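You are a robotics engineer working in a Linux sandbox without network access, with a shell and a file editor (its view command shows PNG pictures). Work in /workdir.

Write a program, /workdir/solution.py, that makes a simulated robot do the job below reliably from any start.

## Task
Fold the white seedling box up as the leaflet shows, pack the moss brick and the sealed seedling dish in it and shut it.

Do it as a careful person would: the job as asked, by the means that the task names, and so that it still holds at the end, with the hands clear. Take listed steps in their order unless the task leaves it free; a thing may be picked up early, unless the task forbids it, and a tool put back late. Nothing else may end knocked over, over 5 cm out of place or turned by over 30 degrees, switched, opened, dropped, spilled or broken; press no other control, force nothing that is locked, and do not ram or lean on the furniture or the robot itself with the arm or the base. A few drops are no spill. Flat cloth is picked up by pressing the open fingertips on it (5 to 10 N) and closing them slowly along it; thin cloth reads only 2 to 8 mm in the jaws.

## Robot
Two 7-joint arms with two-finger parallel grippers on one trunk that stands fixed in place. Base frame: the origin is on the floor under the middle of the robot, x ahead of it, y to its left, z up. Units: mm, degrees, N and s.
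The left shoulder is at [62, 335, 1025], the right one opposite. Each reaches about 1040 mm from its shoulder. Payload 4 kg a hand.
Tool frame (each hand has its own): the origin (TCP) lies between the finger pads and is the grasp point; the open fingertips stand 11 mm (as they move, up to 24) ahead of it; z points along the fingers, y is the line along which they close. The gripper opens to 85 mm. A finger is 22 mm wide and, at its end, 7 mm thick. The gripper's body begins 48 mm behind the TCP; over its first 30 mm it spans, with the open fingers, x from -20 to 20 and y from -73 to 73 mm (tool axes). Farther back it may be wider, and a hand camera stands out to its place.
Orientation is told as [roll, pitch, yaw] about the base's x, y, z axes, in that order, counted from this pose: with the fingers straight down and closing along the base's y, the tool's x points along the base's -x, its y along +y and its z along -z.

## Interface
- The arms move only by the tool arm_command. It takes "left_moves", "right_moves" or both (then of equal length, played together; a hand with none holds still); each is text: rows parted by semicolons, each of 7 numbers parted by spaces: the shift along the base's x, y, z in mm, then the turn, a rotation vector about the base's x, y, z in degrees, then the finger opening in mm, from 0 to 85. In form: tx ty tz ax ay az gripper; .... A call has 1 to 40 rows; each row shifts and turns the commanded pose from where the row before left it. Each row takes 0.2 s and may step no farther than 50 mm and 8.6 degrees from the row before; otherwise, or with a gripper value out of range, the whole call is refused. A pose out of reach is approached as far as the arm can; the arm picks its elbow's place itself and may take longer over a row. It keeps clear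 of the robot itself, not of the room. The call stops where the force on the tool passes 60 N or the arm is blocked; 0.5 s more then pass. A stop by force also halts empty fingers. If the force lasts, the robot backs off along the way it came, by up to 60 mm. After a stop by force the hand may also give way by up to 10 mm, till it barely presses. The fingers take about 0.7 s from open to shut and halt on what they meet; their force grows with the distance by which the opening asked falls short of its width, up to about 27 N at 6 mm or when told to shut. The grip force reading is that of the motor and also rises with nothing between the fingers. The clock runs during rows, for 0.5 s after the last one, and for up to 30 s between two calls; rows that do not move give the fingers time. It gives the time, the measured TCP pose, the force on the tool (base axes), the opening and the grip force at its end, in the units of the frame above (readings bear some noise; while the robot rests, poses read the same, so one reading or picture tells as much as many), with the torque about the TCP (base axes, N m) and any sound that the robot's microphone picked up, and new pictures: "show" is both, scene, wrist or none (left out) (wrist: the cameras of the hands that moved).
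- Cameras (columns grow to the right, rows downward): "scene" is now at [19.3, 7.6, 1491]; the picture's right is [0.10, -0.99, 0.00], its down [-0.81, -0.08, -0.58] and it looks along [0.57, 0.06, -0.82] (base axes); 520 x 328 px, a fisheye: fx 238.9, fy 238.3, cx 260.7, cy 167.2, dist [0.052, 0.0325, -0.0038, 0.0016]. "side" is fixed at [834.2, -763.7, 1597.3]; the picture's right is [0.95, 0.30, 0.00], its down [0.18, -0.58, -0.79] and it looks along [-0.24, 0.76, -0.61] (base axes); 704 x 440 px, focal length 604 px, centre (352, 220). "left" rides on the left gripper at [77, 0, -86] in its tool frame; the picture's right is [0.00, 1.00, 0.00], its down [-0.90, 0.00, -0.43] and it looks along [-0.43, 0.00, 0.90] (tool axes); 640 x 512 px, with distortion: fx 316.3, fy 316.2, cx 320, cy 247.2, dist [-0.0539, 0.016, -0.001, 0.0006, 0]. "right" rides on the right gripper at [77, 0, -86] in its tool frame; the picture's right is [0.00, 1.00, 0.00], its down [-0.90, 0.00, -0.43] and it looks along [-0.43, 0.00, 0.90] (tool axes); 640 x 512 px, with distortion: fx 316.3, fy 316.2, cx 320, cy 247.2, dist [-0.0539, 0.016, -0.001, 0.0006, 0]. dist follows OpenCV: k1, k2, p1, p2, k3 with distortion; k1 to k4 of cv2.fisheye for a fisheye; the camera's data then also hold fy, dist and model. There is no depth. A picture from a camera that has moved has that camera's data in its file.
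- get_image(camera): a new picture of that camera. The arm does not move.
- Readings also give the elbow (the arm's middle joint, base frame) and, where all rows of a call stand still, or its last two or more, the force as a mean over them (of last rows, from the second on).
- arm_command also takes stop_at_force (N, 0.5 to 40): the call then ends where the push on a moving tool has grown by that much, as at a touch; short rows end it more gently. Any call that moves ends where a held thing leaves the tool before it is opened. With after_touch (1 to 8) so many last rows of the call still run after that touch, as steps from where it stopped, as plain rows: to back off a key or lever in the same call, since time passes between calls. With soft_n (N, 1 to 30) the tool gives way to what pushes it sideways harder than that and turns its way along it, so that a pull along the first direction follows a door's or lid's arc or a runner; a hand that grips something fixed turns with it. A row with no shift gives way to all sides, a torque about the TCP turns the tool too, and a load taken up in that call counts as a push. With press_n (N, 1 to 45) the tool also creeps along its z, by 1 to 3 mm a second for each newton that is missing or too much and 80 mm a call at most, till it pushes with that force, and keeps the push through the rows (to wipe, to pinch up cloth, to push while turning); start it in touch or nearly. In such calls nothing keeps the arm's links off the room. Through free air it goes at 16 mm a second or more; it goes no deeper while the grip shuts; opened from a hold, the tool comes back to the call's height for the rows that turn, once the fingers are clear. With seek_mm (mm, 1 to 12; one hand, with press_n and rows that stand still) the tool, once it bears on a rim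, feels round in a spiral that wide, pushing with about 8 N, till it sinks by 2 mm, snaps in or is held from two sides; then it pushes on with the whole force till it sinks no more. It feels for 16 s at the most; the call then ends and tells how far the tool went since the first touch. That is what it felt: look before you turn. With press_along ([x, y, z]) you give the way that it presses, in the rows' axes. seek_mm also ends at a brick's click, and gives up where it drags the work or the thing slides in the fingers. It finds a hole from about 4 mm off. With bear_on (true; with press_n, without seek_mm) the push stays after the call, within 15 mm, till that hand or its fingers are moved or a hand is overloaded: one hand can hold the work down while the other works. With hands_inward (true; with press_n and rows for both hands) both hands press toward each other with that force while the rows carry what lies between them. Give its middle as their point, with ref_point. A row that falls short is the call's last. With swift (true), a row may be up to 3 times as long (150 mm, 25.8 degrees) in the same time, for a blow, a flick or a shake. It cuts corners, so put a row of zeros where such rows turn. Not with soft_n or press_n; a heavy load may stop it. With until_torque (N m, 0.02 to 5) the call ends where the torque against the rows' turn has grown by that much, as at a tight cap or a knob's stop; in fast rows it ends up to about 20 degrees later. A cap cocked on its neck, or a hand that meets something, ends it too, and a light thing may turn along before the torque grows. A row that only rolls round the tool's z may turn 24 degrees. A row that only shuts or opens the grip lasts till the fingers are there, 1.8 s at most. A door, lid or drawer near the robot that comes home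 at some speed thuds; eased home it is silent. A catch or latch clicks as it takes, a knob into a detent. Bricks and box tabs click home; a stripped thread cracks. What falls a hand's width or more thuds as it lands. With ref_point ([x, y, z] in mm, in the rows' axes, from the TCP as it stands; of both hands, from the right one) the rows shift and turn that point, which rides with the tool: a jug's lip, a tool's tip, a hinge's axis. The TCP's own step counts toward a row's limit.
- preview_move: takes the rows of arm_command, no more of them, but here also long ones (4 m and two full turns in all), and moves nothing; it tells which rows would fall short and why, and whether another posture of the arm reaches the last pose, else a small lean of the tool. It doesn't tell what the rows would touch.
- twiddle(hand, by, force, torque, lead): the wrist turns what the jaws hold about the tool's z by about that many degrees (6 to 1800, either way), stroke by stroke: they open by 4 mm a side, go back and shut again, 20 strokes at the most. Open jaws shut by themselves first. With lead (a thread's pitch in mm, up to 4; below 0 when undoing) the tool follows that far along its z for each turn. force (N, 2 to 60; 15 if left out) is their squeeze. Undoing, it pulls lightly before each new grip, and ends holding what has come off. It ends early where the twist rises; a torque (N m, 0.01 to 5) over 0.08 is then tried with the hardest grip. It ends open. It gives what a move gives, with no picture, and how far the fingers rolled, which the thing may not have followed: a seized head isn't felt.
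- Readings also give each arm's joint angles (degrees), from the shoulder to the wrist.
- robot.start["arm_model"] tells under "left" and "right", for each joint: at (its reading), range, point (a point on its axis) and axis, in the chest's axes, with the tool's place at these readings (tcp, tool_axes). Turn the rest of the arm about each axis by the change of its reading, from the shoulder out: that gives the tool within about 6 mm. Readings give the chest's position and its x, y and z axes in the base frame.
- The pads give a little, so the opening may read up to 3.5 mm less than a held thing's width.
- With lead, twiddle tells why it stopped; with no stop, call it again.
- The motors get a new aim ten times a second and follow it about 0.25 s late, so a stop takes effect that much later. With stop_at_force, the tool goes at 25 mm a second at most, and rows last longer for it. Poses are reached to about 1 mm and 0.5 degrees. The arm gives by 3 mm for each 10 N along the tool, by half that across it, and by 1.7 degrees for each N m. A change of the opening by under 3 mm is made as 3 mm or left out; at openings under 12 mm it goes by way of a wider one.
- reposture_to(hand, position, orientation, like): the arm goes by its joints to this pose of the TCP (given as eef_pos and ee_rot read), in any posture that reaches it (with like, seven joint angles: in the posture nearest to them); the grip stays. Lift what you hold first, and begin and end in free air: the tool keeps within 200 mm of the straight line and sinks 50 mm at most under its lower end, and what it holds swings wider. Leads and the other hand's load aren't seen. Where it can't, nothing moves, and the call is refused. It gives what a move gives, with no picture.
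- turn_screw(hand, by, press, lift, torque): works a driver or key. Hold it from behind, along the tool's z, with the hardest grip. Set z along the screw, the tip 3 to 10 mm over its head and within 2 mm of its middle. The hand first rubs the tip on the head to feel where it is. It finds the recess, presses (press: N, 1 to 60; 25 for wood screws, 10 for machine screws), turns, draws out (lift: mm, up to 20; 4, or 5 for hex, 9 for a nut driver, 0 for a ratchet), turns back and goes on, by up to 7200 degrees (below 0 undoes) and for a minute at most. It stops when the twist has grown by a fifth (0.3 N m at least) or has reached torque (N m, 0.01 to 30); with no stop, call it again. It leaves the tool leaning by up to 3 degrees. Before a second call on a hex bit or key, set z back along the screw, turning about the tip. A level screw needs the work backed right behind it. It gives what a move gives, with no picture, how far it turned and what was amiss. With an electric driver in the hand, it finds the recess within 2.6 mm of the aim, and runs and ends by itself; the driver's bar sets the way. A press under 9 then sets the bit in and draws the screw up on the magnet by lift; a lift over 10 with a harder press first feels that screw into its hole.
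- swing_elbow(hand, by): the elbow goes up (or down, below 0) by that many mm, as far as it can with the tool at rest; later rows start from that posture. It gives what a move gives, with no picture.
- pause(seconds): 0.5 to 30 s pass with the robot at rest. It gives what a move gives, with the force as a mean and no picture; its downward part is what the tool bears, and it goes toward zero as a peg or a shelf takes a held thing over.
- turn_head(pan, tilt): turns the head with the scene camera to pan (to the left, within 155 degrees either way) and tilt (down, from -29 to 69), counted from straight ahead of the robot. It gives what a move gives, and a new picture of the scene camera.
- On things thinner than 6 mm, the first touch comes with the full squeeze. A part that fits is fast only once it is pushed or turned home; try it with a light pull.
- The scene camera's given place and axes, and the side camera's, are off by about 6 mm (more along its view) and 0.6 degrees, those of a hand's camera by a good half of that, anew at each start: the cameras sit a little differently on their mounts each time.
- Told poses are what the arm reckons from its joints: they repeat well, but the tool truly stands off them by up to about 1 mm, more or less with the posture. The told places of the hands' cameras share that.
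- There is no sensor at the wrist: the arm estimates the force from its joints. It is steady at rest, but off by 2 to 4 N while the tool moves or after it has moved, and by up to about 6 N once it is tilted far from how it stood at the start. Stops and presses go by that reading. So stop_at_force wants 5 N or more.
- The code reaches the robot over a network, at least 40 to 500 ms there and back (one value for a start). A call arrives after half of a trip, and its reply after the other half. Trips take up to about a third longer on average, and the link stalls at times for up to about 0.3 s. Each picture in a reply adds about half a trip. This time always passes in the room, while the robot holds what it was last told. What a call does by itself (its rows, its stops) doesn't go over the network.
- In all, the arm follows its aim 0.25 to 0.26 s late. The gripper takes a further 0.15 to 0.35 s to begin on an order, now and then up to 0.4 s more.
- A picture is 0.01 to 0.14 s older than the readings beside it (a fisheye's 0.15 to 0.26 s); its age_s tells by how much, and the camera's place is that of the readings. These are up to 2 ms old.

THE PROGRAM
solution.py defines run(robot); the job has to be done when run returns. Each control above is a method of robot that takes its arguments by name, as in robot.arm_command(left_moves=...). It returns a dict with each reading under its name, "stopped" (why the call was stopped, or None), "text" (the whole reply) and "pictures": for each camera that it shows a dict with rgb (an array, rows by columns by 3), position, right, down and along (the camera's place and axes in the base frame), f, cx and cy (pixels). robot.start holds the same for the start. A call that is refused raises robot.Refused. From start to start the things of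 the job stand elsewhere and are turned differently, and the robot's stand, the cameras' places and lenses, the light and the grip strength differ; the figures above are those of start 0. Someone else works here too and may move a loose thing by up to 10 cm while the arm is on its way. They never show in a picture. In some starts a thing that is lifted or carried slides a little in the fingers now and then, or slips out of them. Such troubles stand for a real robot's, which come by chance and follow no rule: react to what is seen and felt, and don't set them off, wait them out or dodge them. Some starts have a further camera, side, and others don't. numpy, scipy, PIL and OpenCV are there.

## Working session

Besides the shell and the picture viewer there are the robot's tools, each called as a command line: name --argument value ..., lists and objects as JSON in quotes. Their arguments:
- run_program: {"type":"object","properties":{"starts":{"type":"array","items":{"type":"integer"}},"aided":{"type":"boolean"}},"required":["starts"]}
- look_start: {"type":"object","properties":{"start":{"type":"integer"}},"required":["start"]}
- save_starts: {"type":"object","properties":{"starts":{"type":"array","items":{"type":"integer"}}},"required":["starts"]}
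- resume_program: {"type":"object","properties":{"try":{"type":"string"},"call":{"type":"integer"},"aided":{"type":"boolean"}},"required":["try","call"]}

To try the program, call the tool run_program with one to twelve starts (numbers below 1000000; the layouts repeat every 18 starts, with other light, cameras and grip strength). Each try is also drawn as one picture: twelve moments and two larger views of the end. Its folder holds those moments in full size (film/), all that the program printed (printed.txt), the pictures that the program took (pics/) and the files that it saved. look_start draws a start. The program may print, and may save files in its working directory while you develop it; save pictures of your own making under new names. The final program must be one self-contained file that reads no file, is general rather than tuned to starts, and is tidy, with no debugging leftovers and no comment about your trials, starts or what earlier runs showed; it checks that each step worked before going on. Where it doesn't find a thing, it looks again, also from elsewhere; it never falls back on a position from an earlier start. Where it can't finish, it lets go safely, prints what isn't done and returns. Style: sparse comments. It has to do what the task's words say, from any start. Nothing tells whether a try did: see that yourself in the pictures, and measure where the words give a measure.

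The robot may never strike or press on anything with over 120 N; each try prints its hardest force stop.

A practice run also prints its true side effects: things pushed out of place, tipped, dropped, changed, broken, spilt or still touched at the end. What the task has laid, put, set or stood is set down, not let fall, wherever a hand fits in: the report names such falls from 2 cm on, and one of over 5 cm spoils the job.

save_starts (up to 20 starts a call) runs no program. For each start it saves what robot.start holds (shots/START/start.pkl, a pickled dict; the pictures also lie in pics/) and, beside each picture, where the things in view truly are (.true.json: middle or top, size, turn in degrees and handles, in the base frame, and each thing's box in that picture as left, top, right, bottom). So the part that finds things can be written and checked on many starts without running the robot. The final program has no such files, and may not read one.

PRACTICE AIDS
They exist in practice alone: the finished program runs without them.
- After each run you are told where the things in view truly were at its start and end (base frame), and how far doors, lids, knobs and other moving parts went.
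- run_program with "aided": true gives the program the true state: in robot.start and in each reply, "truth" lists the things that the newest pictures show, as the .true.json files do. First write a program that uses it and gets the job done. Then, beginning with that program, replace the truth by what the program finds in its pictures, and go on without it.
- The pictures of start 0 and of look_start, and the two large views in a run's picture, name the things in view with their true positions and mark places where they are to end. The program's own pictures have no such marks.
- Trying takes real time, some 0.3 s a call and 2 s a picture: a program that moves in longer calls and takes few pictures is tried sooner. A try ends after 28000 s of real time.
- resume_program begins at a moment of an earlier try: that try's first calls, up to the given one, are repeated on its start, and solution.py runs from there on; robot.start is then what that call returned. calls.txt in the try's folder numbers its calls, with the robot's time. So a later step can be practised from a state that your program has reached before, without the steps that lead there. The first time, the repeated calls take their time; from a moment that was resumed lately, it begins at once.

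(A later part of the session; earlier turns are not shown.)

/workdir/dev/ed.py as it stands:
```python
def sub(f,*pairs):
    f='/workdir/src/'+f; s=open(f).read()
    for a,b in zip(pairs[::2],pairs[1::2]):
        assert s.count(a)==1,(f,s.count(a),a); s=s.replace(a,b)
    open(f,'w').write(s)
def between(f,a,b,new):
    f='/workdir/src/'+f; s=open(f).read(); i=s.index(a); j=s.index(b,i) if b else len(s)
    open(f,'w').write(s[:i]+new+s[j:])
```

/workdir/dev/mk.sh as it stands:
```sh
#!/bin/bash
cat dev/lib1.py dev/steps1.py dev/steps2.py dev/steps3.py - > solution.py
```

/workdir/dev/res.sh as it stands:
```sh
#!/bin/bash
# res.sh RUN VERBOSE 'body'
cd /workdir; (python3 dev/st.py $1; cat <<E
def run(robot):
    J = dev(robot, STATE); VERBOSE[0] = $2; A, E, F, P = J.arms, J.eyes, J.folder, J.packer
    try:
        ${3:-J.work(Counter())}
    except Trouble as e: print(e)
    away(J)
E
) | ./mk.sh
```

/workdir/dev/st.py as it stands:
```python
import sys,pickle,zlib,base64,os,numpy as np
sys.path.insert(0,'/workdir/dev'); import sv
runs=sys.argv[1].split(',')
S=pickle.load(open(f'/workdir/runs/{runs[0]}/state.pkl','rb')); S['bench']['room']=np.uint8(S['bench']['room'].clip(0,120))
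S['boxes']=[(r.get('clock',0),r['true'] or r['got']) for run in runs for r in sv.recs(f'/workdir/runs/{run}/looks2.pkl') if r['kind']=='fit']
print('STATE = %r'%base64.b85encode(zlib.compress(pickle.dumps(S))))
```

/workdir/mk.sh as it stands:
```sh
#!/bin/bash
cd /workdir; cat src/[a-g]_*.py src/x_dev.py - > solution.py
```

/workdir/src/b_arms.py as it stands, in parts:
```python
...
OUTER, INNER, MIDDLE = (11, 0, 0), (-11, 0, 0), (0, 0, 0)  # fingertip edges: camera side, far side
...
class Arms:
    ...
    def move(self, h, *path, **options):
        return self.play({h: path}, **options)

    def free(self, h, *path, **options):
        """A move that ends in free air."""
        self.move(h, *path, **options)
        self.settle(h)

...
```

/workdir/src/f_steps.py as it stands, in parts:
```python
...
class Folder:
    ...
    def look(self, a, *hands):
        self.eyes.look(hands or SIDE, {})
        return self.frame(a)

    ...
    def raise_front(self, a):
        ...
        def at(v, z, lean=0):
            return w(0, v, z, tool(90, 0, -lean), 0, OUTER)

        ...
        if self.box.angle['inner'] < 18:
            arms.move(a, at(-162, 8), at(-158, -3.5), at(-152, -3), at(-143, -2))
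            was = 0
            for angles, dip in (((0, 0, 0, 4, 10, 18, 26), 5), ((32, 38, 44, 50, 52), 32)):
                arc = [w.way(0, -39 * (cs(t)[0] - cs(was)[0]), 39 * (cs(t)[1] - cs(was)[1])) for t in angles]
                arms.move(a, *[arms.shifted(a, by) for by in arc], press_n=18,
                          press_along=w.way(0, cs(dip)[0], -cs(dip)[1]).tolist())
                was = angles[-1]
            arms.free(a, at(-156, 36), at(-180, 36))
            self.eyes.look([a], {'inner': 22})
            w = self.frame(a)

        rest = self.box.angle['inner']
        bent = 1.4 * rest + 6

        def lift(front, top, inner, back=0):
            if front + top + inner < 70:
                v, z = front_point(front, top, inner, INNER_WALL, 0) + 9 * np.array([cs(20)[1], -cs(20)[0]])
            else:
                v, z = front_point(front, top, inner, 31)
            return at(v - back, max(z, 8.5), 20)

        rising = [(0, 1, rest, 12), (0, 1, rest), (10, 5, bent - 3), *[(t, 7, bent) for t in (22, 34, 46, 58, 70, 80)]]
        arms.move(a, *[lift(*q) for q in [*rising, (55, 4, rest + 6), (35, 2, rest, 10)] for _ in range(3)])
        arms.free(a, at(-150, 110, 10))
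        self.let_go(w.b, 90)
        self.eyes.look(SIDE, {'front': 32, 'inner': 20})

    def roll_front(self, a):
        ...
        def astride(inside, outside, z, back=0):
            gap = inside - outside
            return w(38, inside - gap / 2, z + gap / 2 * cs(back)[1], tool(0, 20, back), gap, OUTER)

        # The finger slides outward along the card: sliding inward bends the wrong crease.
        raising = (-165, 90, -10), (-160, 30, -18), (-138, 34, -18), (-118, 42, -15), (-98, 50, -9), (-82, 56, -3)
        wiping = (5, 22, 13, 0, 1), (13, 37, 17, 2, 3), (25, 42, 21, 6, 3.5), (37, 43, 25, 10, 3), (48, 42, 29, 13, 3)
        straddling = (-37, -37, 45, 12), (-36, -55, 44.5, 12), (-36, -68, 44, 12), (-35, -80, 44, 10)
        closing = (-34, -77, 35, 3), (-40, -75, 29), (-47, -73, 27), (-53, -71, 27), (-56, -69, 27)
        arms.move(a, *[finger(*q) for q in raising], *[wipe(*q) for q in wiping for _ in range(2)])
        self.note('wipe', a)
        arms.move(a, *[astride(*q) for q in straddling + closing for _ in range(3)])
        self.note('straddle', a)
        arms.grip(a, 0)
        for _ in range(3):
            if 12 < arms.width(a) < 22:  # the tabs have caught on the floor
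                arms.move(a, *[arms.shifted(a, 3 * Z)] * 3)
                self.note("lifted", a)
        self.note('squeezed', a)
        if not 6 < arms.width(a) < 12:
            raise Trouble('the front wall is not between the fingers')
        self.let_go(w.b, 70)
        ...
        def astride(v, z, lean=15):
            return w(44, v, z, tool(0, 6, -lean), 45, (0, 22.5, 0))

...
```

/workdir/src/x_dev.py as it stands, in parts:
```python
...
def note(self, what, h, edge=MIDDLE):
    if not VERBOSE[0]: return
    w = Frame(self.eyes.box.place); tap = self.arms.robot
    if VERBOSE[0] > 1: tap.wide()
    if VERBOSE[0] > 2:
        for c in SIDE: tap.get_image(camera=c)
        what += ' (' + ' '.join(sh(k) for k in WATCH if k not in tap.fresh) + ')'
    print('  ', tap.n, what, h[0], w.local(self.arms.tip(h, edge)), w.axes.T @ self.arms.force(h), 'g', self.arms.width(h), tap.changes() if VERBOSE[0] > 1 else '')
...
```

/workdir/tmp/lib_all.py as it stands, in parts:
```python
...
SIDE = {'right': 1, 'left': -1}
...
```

resume_program --try "runs/114_start22" --call 130 --aided true

```text
start 22: the program ran to its end; ended at 381 s after 22 calls; force stops 0; side effects: seedling box is still touched; seedling box front is still touched; seedling box inner is still touched; picture: runs/115_start22/film.png
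truly, at the start (base frame, mm): white seedling box middle [535.0, -4.0, 741.0], turned -8.0 degrees; moss brick middle [497.0, -197.0, 748.0], turned -144.0 degrees; white seedling box inside top [536.0, -2.0, 743.0], turned -8.0 degrees; sealed seedling dish middle [643.0, -217.0, 748.0], turned 85.0 degrees; white seedling box lid middle [559.0, 164.0, 741.0], turned to -0.0 degrees (shut 90.0, open 0.0); white seedling box back wall middle [547.0, 83.0, 741.0], turned to -0.0 degrees (shut 90.0, open 0.0); white seedling box left lid wing middle [463.0, 180.0, 741.0], turned to 0.0 degrees (shut 90.0, open 0.0); white seedling box left back ear middle [441.0, 97.0, 741.0], turned to 0.0 degrees (shut 90.0, open 0.0); white seedling box lid flap middle [569.0, 241.0, 741.0], turned to 0.0 degrees (shut 90.0, open 0.0); white seedling box right lid wing middle [655.0, 153.0, 741.0], turned to 0.0 degrees (shut 90.0, open 0.0); white seedling box right back ear middle [653.0, 67.0, 741.0], turned to 0.0 degrees (shut 90.0, open 0.0); white seedling box left side middle [429.0, 11.0, 741.0], turned to 0.0 degrees (shut 90.0, open 0.0); white seedling box right side middle [641.0, -18.0, 741.0], turned to 0.0 degrees (shut 90.0, open 0.0); box leaflet middle [779.0, 263.0, 873.0], turned -47.0 degrees; white seedling box front wall middle [523.0, -90.0, 741.0], turned to -0.0 degrees (shut 90.0, open 0.0); white seedling box left front ear middle [417.0, -77.0, 741.0], turned to -0.0 degrees (shut 90.0, open 0.0)
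truly, at the end (base frame, mm): white seedling box middle [497.0, 30.0, 742.0], turned -40.0 degrees; moss brick middle [497.0, -197.0, 748.0], turned -144.0 degrees; white seedling box inside top [498.0, 31.0, 744.0], turned -40.0 degrees; sealed seedling dish middle [643.0, -217.0, 748.0], turned 85.0 degrees; white seedling box wall top middle [456.0, -19.0, 783.0], turned to 97.0 degrees (shut 90.0, open 0.0); white seedling box right front ear middle [503.0, -57.0, 763.0], turned to 89.5 degrees (shut 90.0, open 0.0); white seedling box inner wall middle [464.0, -10.0, 765.0], turned to 60.3 degrees (shut 90.0, open 0.0); white seedling box front wall middle [454.0, -21.0, 764.0], turned to 88.4 degrees (shut 90.0, open 0.0); white seedling box left back ear middle [491.0, 120.0, 761.0], turned to 87.2 degrees (shut 90.0, open 0.0); white seedling box back wall middle [553.0, 97.0, 741.0], turned to 0.9 degrees (shut 90.0, open 0.0); white seedling box left side middle [432.0, 86.0, 763.0], turned to 91.8 degrees (shut 90.0, open 0.0); white seedling box right side middle [563.0, -25.0, 763.0], turned to 91.6 degrees (shut 90.0, open 0.0); white seedling box right back ear middle [587.0, 39.0, 761.0], turned to 86.8 degrees (shut 90.0, open 0.0); white seedling box left front ear middle [410.0, 21.0, 762.0], turned to 89.5 degrees (shut 90.0, open 0.0); white seedling box lid middle [606.0, 160.0, 742.0], turned to -0.1 degrees (shut 90.0, open 0.0); white seedling box left lid wing middle [533.0, 224.0, 742.0], turned to 0.0 degrees (shut 90.0, open 0.0)
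truly, parts that move: white seedling box lid turns from 90 (shut) to 0 (open) degrees: -0 at the start, -0.2 to 0.1 on the way, -0.1 at the end; white seedling box back wall turns from 90 (shut) to 0 (open) degrees: -0 at the start, -0 to 0.9 on the way, 0.9 at the end; white seedling box left lid wing turns from 90 (shut) to 0 (open) degrees: 0 at the start, 0 to 0 on the way, 0 at the end; white seedling box left back ear turns from 90 (shut) to 0 (open) degrees: 0 at the start, -74.5 to 87.3 on the way, 87.2 at the end; white seedling box lid flap turns from 90 (shut) to 0 (open) degrees: 0 at the start, 0 to 0 on the way, 0 at the end; white seedling box right lid wing turns from 90 (shut) to 0 (open) degrees: 0 at the start, 0 to 0 on the way, 0 at the end; white seedling box right back ear turns from 90 (shut) to 0 (open) degrees: 0 at the start, -74.6 to 87 on the way, 86.8 at the end; white seedling box left side turns from 90 (shut) to 0 (open) degrees: 0 at the start, 0 to 159.3 on the way, 91.8 at the end
   4 @497,31,-40 FRO 36 INN 17 lbe 87 lfe 88 ls 92 rbe 87 rfe 88 rs 92 TOP 3
   11 wipe r [ 26.2 -32.4  51.1] [ 1.  -2.4  4.7] g 0.0 FRO 91 INN 38 lfe 97 rfe 97 TOP 48
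   13 straddle r [ 27.1 -61.9  34.3] [-0.2  1.2  5.9] g 15.7 FRO 88 INN 50 lfe 90 rfe 90 TOP 98
   16 lifted r [ 27.1 -63.   34.4] [1.2 0.4 0. ] g 13.4 INN 59
   18 lifted r [ 27.  -63.1  34.5] [ 1.8  1.6 -6.3] g 13.4 
   20 lifted r [ 26.9 -63.1  35.5] [ 1.7  3.  -9.9] g 13.4 
   21 squeezed r [ 26.9 -63.1  35.5] [ 1.7  3.  -9.9] g 13.4 
the front wall is not between the fingers
```

```bash
cd /workdir; python3 - <<'E'
import sys; sys.path.insert(0,'dev')
from ed import *
sub('f_steps.py',"""        arms.move(a, *[astride(*q) for q in straddling + closing for _ in range(3)])
        self.note('straddle', a)
""","""        closing = PAR.get('closing', closing)
        if PAR.get('steps'):
            arms.move(a, *[astride(*q) for q in straddling for _ in range(3)]); self.note('straddle', a)
            for q in closing: arms.move(a, *[astride(*q)] * 2); self.note('close', a)
        else:
            arms.move(a, *[astride(*q) for q in straddling + closing for _ in range(3)])
            self.note('straddle', a)
""")
E
dev/res.sh 114_start22 2 "PAR.update(steps=1, closing=((-38, -77, 37, 3), (-44, -75, 33), (-50, -73, 32), (-53, -71, 30), (-54, -70, 24), (-56, -69, 22))); F.roll_front('right')"
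```

```text
(no output)
```

resume_program --try "runs/114_start22" --call 130 --aided true

```text
start 22: the program ran to its end; ended at 387 s after 34 calls; force stops 0; side effects: seedling box is still touched; seedling box front is still touched; seedling box inner is still touched; picture: runs/116_start22/film.png
truly, at the start (base frame, mm): white seedling box middle [535.0, -4.0, 741.0], turned -8.0 degrees; moss brick middle [497.0, -197.0, 748.0], turned -144.0 degrees; white seedling box inside top [536.0, -2.0, 743.0], turned -8.0 degrees; sealed seedling dish middle [643.0, -217.0, 748.0], turned 85.0 degrees; white seedling box lid middle [559.0, 164.0, 741.0], turned to -0.0 degrees (shut 90.0, open 0.0); white seedling box back wall middle [547.0, 83.0, 741.0], turned to -0.0 degrees (shut 90.0, open 0.0); white seedling box left lid wing middle [463.0, 180.0, 741.0], turned to 0.0 degrees (shut 90.0, open 0.0); white seedling box left back ear middle [441.0, 97.0, 741.0], turned to 0.0 degrees (shut 90.0, open 0.0); white seedling box lid flap middle [569.0, 241.0, 741.0], turned to 0.0 degrees (shut 90.0, open 0.0); white seedling box right lid wing middle [655.0, 153.0, 741.0], turned to 0.0 degrees (shut 90.0, open 0.0); white seedling box right back ear middle [653.0, 67.0, 741.0], turned to 0.0 degrees (shut 90.0, open 0.0); white seedling box left side middle [429.0, 11.0, 741.0], turned to 0.0 degrees (shut 90.0, open 0.0); white seedling box right side middle [641.0, -18.0, 741.0], turned to 0.0 degrees (shut 90.0, open 0.0); box leaflet middle [779.0, 263.0, 873.0], turned -47.0 degrees; white seedling box front wall middle [523.0, -90.0, 741.0], turned to -0.0 degrees (shut 90.0, open 0.0); white seedling box left front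 ear middle [417.0, -77.0, 741.0], turned to -0.0 degrees (shut 90.0, open 0.0)
truly, at the end (base frame, mm): white seedling box middle [498.0, 30.0, 741.0], turned -40.0 degrees; moss brick middle [497.0, -197.0, 748.0], turned -144.0 degrees; white seedling box inside top [499.0, 31.0, 743.0], turned -40.0 degrees; sealed seedling dish middle [643.0, -217.0, 748.0], turned 85.0 degrees; white seedling box wall top middle [457.0, -19.0, 782.0], turned to 96.6 degrees (shut 90.0, open 0.0); white seedling box right front ear middle [503.0, -57.0, 761.0], turned to 89.5 degrees (shut 90.0, open 0.0); white seedling box inner wall middle [464.0, -10.0, 763.0], turned to 60.9 degrees (shut 90.0, open 0.0); white seedling box front wall middle [455.0, -21.0, 762.0], turned to 88.4 degrees (shut 90.0, open 0.0); white seedling box left back ear middle [491.0, 120.0, 761.0], turned to 87.2 degrees (shut 90.0, open 0.0); white seedling box back wall middle [554.0, 97.0, 741.0], turned to 0.3 degrees (shut 90.0, open 0.0); white seedling box left side middle [432.0, 85.0, 762.0], turned to 91.7 degrees (shut 90.0, open 0.0); white seedling box right side middle [564.0, -25.0, 762.0], turned to 91.6 degrees (shut 90.0, open 0.0); white seedling box right back ear middle [587.0, 40.0, 761.0], turned to 86.8 degrees (shut 90.0, open 0.0); white seedling box left front ear middle [411.0, 20.0, 761.0], turned to 89.5 degrees (shut 90.0, open 0.0); white seedling box lid middle [606.0, 160.0, 742.0], turned to -0.1 degrees (shut 90.0, open 0.0); white seedling box left lid wing middle [533.0, 224.0, 742.0], turned to 0.0 degrees (shut 90.0, open 0.0)
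truly, parts that move: white seedling box lid turns from 90 (shut) to 0 (open) degrees: -0 at the start, -0.1 to -0 on the way, -0.1 at the end; white seedling box back wall turns from 90 (shut) to 0 (open) degrees: -0 at the start, -0 to 0.3 on the way, 0.3 at the end; white seedling box left lid wing turns from 90 (shut) to 0 (open) degrees: 0 at the start, 0 to 0 on the way, 0 at the end; white seedling box left back ear turns from 90 (shut) to 0 (open) degrees: 0 at the start, 0 to 87.2 on the way, 87.2 at the end; white seedling box lid flap turns from 90 (shut) to 0 (open) degrees: 0 at the start, 0 to 0 on the way, 0 at the end; white seedling box right lid wing turns from 90 (shut) to 0 (open) degrees: 0 at the start, 0 to 0 on the way, 0 at the end; white seedling box right back ear turns from 90 (shut) to 0 (open) degrees: 0 at the start, 0 to 86.8 on the way, 86.8 at the end; white seedling box left side turns from 90 (shut) to 0 (open) degrees: 0 at the start, 0 to 92 on the way, 91.7 at the end
   4 @497,31,-40 FRO 36 INN 17 lbe 87 lfe 88 ls 92 rbe 87 rfe 88 rs 92 TOP 3
   11 wipe r [ 25.9 -33.4  51.2] [ 0.7 -2.1  4.1] g 0.0 FRO 91 INN 37 lfe 98 rfe 98 TOP 49
   13 straddle r [ 26.4 -56.7  54. ] [ 1.2 -0.   3.1] g 45.4 FRO 88 INN 34 lfe 90 rfe 90 TOP 60
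   15 close r [ 26.7 -57.4  44.3] [0.3 0.5 3.9] g 39.7 FRO 84 INN 36 TOP 72
   17 close r [ 26.8 -59.5  39.4] [-0.8  0.9  5.4] g 31.4 FRO 80 TOP 83
   19 close r [ 26.9 -61.3  39.2] [-0.5  0.1  7.5] g 23.0 FRO 84 TOP 86
   21 close r [ 26.9 -61.4  38.8] [0.1 0.5 9.7] g 19.5 FRO 86 TOP 90
   23 close r [ 26.9 -61.   35.2] [ 0.1 -0.  13.3] g 17.6 FRO 88 INN 40 TOP 99
   25 close r [ 26.8 -61.8  32.4] [-0.7 -0.2 11.8] g 15.4 INN 56
   28 lifted r [ 26.8 -62.   32.2] [0.4 1.1 6.3] g 14.4 INN 60
   30 lifted r [ 26.8 -62.1  32.2] [0.6 2.6 0.6] g 14.4 
   32 lifted r [ 26.9 -62.3  32.3] [-0.3  2.9 -4.8] g 14.4 
   33 squeezed r [ 26.9 -62.3  32.3] [-0.3  2.9 -4.8] g 14.4 
the front wall is not between the fingers
```

```bash
cd /workdir; python3 - <<'E'
import sys; sys.path.insert(0,'dev')
from ed import *
sub('f_steps.py',"""            arms.free(a, at(-156, 36), at(-180, 36))
            self.eyes.look([a], {'inner': 22})
""","""            self.note('pried', a, OUTER)
            arms.move(a, at(-133, 23), *[at(PAR.get('push', -127), 21)] * 3)
            self.note('pushed', a, OUTER)
            arms.free(a, at(-156, 36), at(-180, 36))
            self.eyes.look([a], {'inner': 32})
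""","self.eyes.look(SIDE, {'front': 32, 'inner': 20})","self.eyes.look(SIDE, {'front': 36, 'inner': 32})")
E
dev/res.sh 114_start22 2 "PAR.update(steps=1); F.raise_front('right'); F.roll_front('right')"
```

```text
(no output)
```

resume_program --try "runs/114_start22" --call 112 --aided true

```text
start 22: the program ran to its end; ended at 331 s after 11 calls; force stops 1, the hardest at 60 N; side effects: seedling box is still touched; picture: runs/117_start22/film.png
truly, at the start (base frame, mm): white seedling box middle [535.0, -4.0, 741.0], turned -8.0 degrees; moss brick middle [497.0, -197.0, 748.0], turned -144.0 degrees; white seedling box inside top [536.0, -2.0, 743.0], turned -8.0 degrees; sealed seedling dish middle [643.0, -217.0, 748.0], turned 85.0 degrees; white seedling box lid middle [559.0, 164.0, 741.0], turned to -0.0 degrees (shut 90.0, open 0.0); white seedling box back wall middle [547.0, 83.0, 741.0], turned to -0.0 degrees (shut 90.0, open 0.0); white seedling box left lid wing middle [463.0, 180.0, 741.0], turned to 0.0 degrees (shut 90.0, open 0.0); white seedling box left back ear middle [441.0, 97.0, 741.0], turned to 0.0 degrees (shut 90.0, open 0.0); white seedling box lid flap middle [569.0, 241.0, 741.0], turned to 0.0 degrees (shut 90.0, open 0.0); white seedling box right lid wing middle [655.0, 153.0, 741.0], turned to 0.0 degrees (shut 90.0, open 0.0); white seedling box right back ear middle [653.0, 67.0, 741.0], turned to 0.0 degrees (shut 90.0, open 0.0); white seedling box left side middle [429.0, 11.0, 741.0], turned to 0.0 degrees (shut 90.0, open 0.0); white seedling box right side middle [641.0, -18.0, 741.0], turned to 0.0 degrees (shut 90.0, open 0.0); box leaflet middle [779.0, 263.0, 873.0], turned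 -47.0 degrees; white seedling box front wall middle [523.0, -90.0, 741.0], turned to -0.0 degrees (shut 90.0, open 0.0); white seedling box left front ear middle [417.0, -77.0, 741.0], turned to -0.0 degrees (shut 90.0, open 0.0)
truly, at the end (base frame, mm): white seedling box middle [495.0, 31.0, 741.0], turned -40.0 degrees; moss brick middle [497.0, -197.0, 748.0], turned -144.0 degrees; white seedling box inside top [496.0, 32.0, 743.0], turned -40.0 degrees; sealed seedling dish middle [643.0, -217.0, 748.0], turned 85.0 degrees; white seedling box inner wall middle [409.0, -73.0, 742.0], turned to 0.0 degrees (shut 90.0, open 0.0); white seedling box wall top middle [424.0, -55.0, 742.0], turned to 0.9 degrees (shut 90.0, open 0.0); white seedling box back wall middle [551.0, 98.0, 742.0], turned to 0.1 degrees (shut 90.0, open 0.0); white seedling box right back ear middle [584.0, 41.0, 761.0], turned to 86.8 degrees (shut 90.0, open 0.0); white seedling box right side middle [561.0, -24.0, 762.0], turned to 92.2 degrees (shut 90.0, open 0.0); white seedling box left back ear middle [488.0, 120.0, 761.0], turned to 87.2 degrees (shut 90.0, open 0.0); white seedling box front wall middle [440.0, -36.0, 742.0], turned to 0.1 degrees (shut 90.0, open 0.0); white seedling box left side middle [429.0, 86.0, 762.0], turned to 92.2 degrees (shut 90.0, open 0.0); white seedling box right front ear middle [500.0, -57.0, 761.0], turned to 86.9 degrees (shut 90.0, open 0.0); white seedling box left front ear middle [408.0, 20.0, 761.0], turned to 87.2 degrees (shut 90.0, open 0.0); white seedling box lid middle [603.0, 161.0, 742.0], turned to -0.1 degrees (shut 90.0, open 0.0); white seedling box right lid wing middle [680.0, 101.0, 742.0], turned to 0.0 degrees (shut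 90.0, open 0.0)
truly, parts that move: white seedling box lid turns from 90 (shut) to 0 (open) degrees: -0 at the start, -0.2 to 0.1 on the way, -0.1 at the end; white seedling box back wall turns from 90 (shut) to 0 (open) degrees: -0 at the start, -0 to 0.3 on the way, 0.1 at the end; white seedling box left lid wing turns from 90 (shut) to 0 (open) degrees: 0 at the start, 0 to 0 on the way, 0 at the end; white seedling box left back ear turns from 90 (shut) to 0 (open) degrees: 0 at the start, -74.5 to 87.3 on the way, 87.2 at the end; white seedling box lid flap turns from 90 (shut) to 0 (open) degrees: 0 at the start, 0 to 0 on the way, 0 at the end; white seedling box right lid wing turns from 90 (shut) to 0 (open) degrees: 0 at the start, 0 to 0 on the way, 0 at the end; white seedling box right back ear turns from 90 (shut) to 0 (open) degrees: 0 at the start, -74.6 to 87 on the way, 86.8 at the end; white seedling box left side turns from 90 (shut) to 0 (open) degrees: 0 at the start, 0 to 159.3 on the way, 92.2 at the end
   4 @495,31,-40 lbe 87 lfe 87 ls 92 rbe 87 rfe 87 rs 92
  STOP 10 stopped in row 6 (right hand): the force on the tool passed its limit at 60 N (the reading
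stopped in row 6 (right hand): the force on the tool passed its limit at 60 N (the readings are from after the stop); the commanded pose is now the measured one
```

```bash
cd /workdir; dev/res.sh 114_start22 2 "
        m0 = A.move
        def move(h, *p, **k):
            if k.get('press_n') == 15:
                F.note('down', h, INNER); m0(h, *p[:6], **k); F.note('pressed', h, INNER)
                raise Trouble('halt')
            return m0(h, *p, **k)
        A.move = move; F.fold_side('left')"
```

```text
(no output)
```

resume_program --try "runs/114_start22" --call 27 --aided true

```text
start 22: the program ran to its end; ended at 114 s after 13 calls; force stops 0; side effects: seedling box is still touched; seedling box left side is still touched; picture: runs/118_start22/film.png
truly, at the start (base frame, mm): white seedling box middle [535.0, -4.0, 741.0], turned -8.0 degrees; moss brick middle [497.0, -197.0, 748.0], turned -144.0 degrees; white seedling box inside top [536.0, -2.0, 743.0], turned -8.0 degrees; sealed seedling dish middle [643.0, -217.0, 748.0], turned 85.0 degrees; white seedling box lid middle [559.0, 164.0, 741.0], turned to -0.0 degrees (shut 90.0, open 0.0); white seedling box back wall middle [547.0, 83.0, 741.0], turned to -0.0 degrees (shut 90.0, open 0.0); white seedling box left lid wing middle [463.0, 180.0, 741.0], turned to 0.0 degrees (shut 90.0, open 0.0); white seedling box left back ear middle [441.0, 97.0, 741.0], turned to 0.0 degrees (shut 90.0, open 0.0); white seedling box lid flap middle [569.0, 241.0, 741.0], turned to 0.0 degrees (shut 90.0, open 0.0); white seedling box right lid wing middle [655.0, 153.0, 741.0], turned to 0.0 degrees (shut 90.0, open 0.0); white seedling box right back ear middle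 [653.0, 67.0, 741.0], turned to 0.0 degrees (shut 90.0, open 0.0); white seedling box left side middle [429.0, 11.0, 741.0], turned to 0.0 degrees (shut 90.0, open 0.0); white seedling box right side middle [641.0, -18.0, 741.0], turned to 0.0 degrees (shut 90.0, open 0.0); box leaflet middle [779.0, 263.0, 873.0], turned -47.0 degrees; white seedling box front wall middle [523.0, -90.0, 741.0], turned to -0.0 degrees (shut 90.0, open 0.0); white seedling box left front ear middle [417.0, -77.0, 741.0], turned to -0.0 degrees (shut 90.0, open 0.0)
truly, at the end (base frame, mm): white seedling box middle [539.0, 14.0, 741.0], turned -8.0 degrees; moss brick middle [497.0, -197.0, 748.0], turned -144.0 degrees; white seedling box inside top [539.0, 15.0, 743.0], turned -8.0 degrees; sealed seedling dish middle [643.0, -217.0, 748.0], turned 85.0 degrees; white seedling box left side middle [433.0, 29.0, 742.0], turned to 0.2 degrees (shut 90.0, open 0.0); white seedling box right side middle [645.0, -1.0, 742.0], turned to 0.1 degrees (shut 90.0, open 0.0); white seedling box back wall middle [551.0, 100.0, 741.0], turned to 0.1 degrees (shut 90.0, open 0.0); white seedling box left front ear middle [421.0, -59.0, 742.0], turned to -0.0 degrees (shut 90.0, open 0.0); white seedling box left back ear middle [445.0, 114.0, 742.0], turned to 0.2 degrees (shut 90.0, open 0.0); white seedling box front wall middle [527.0, -73.0, 742.0], turned to 0.0 degrees (shut 90.0, open 0.0); white seedling box right back ear middle [657.0, 84.0, 742.0], turned to 0.1 degrees (shut 90.0, open 0.0); white seedling box right front ear middle [633.0, -89.0, 742.0], turned to 0.0 degrees (shut 90.0, open 0.0); white seedling box wall top middle [523.0, -96.0, 742.0], turned to -0.0 degrees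 (shut 90.0, open 0.0); white seedling box inner wall middle [520.0, -120.0, 742.0], turned to -0.0 degrees (shut 90.0, open 0.0); white seedling box lid middle [563.0, 181.0, 742.0], turned to -0.0 degrees (shut 90.0, open 0.0); white seedling box left lid wing middle [467.0, 197.0, 742.0], turned to 0.0 degrees (shut 90.0, open 0.0)
truly, parts that move: white seedling box lid turns from 90 (shut) to 0 (open) degrees: -0 at the start, -0 to -0 on the way, -0 at the end; white seedling box back wall turns from 90 (shut) to 0 (open) degrees: -0 at the start, -0 to 0.1 on the way, 0.1 at the end; white seedling box left lid wing turns from 90 (shut) to 0 (open) degrees: 0 at the start, 0 to 0 on the way, 0 at the end; white seedling box left back ear turns from 90 (shut) to 0 (open) degrees: 0 at the start, 0 to 0.2 on the way, 0.2 at the end; white seedling box lid flap turns from 90 (shut) to 0 (open) degrees: 0 at the start, 0 to 0 on the way, 0 at the end; white seedling box right lid wing turns from 90 (shut) to 0 (open) degrees: 0 at the start, 0 to 0 on the way, 0 at the end; white seedling box right back ear turns from 90 (shut) to 0 (open) degrees: 0 at the start, 0 to 0.1 on the way, 0.1 at the end; white seedling box left side turns from 90 (shut) to 0 (open) degrees: 0 at the start, 0 to 0.2 on the way, 0.2 at the end
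   4 @538,13,-8 
   10 down l [-131.1   -0.4   -0.3] [-2.4  2.5  9.5] g 0.0 
   12 pressed l [-125.8   -1.5   -0.3] [-14.1   2.1   8.8] g 0.0 
halt
```

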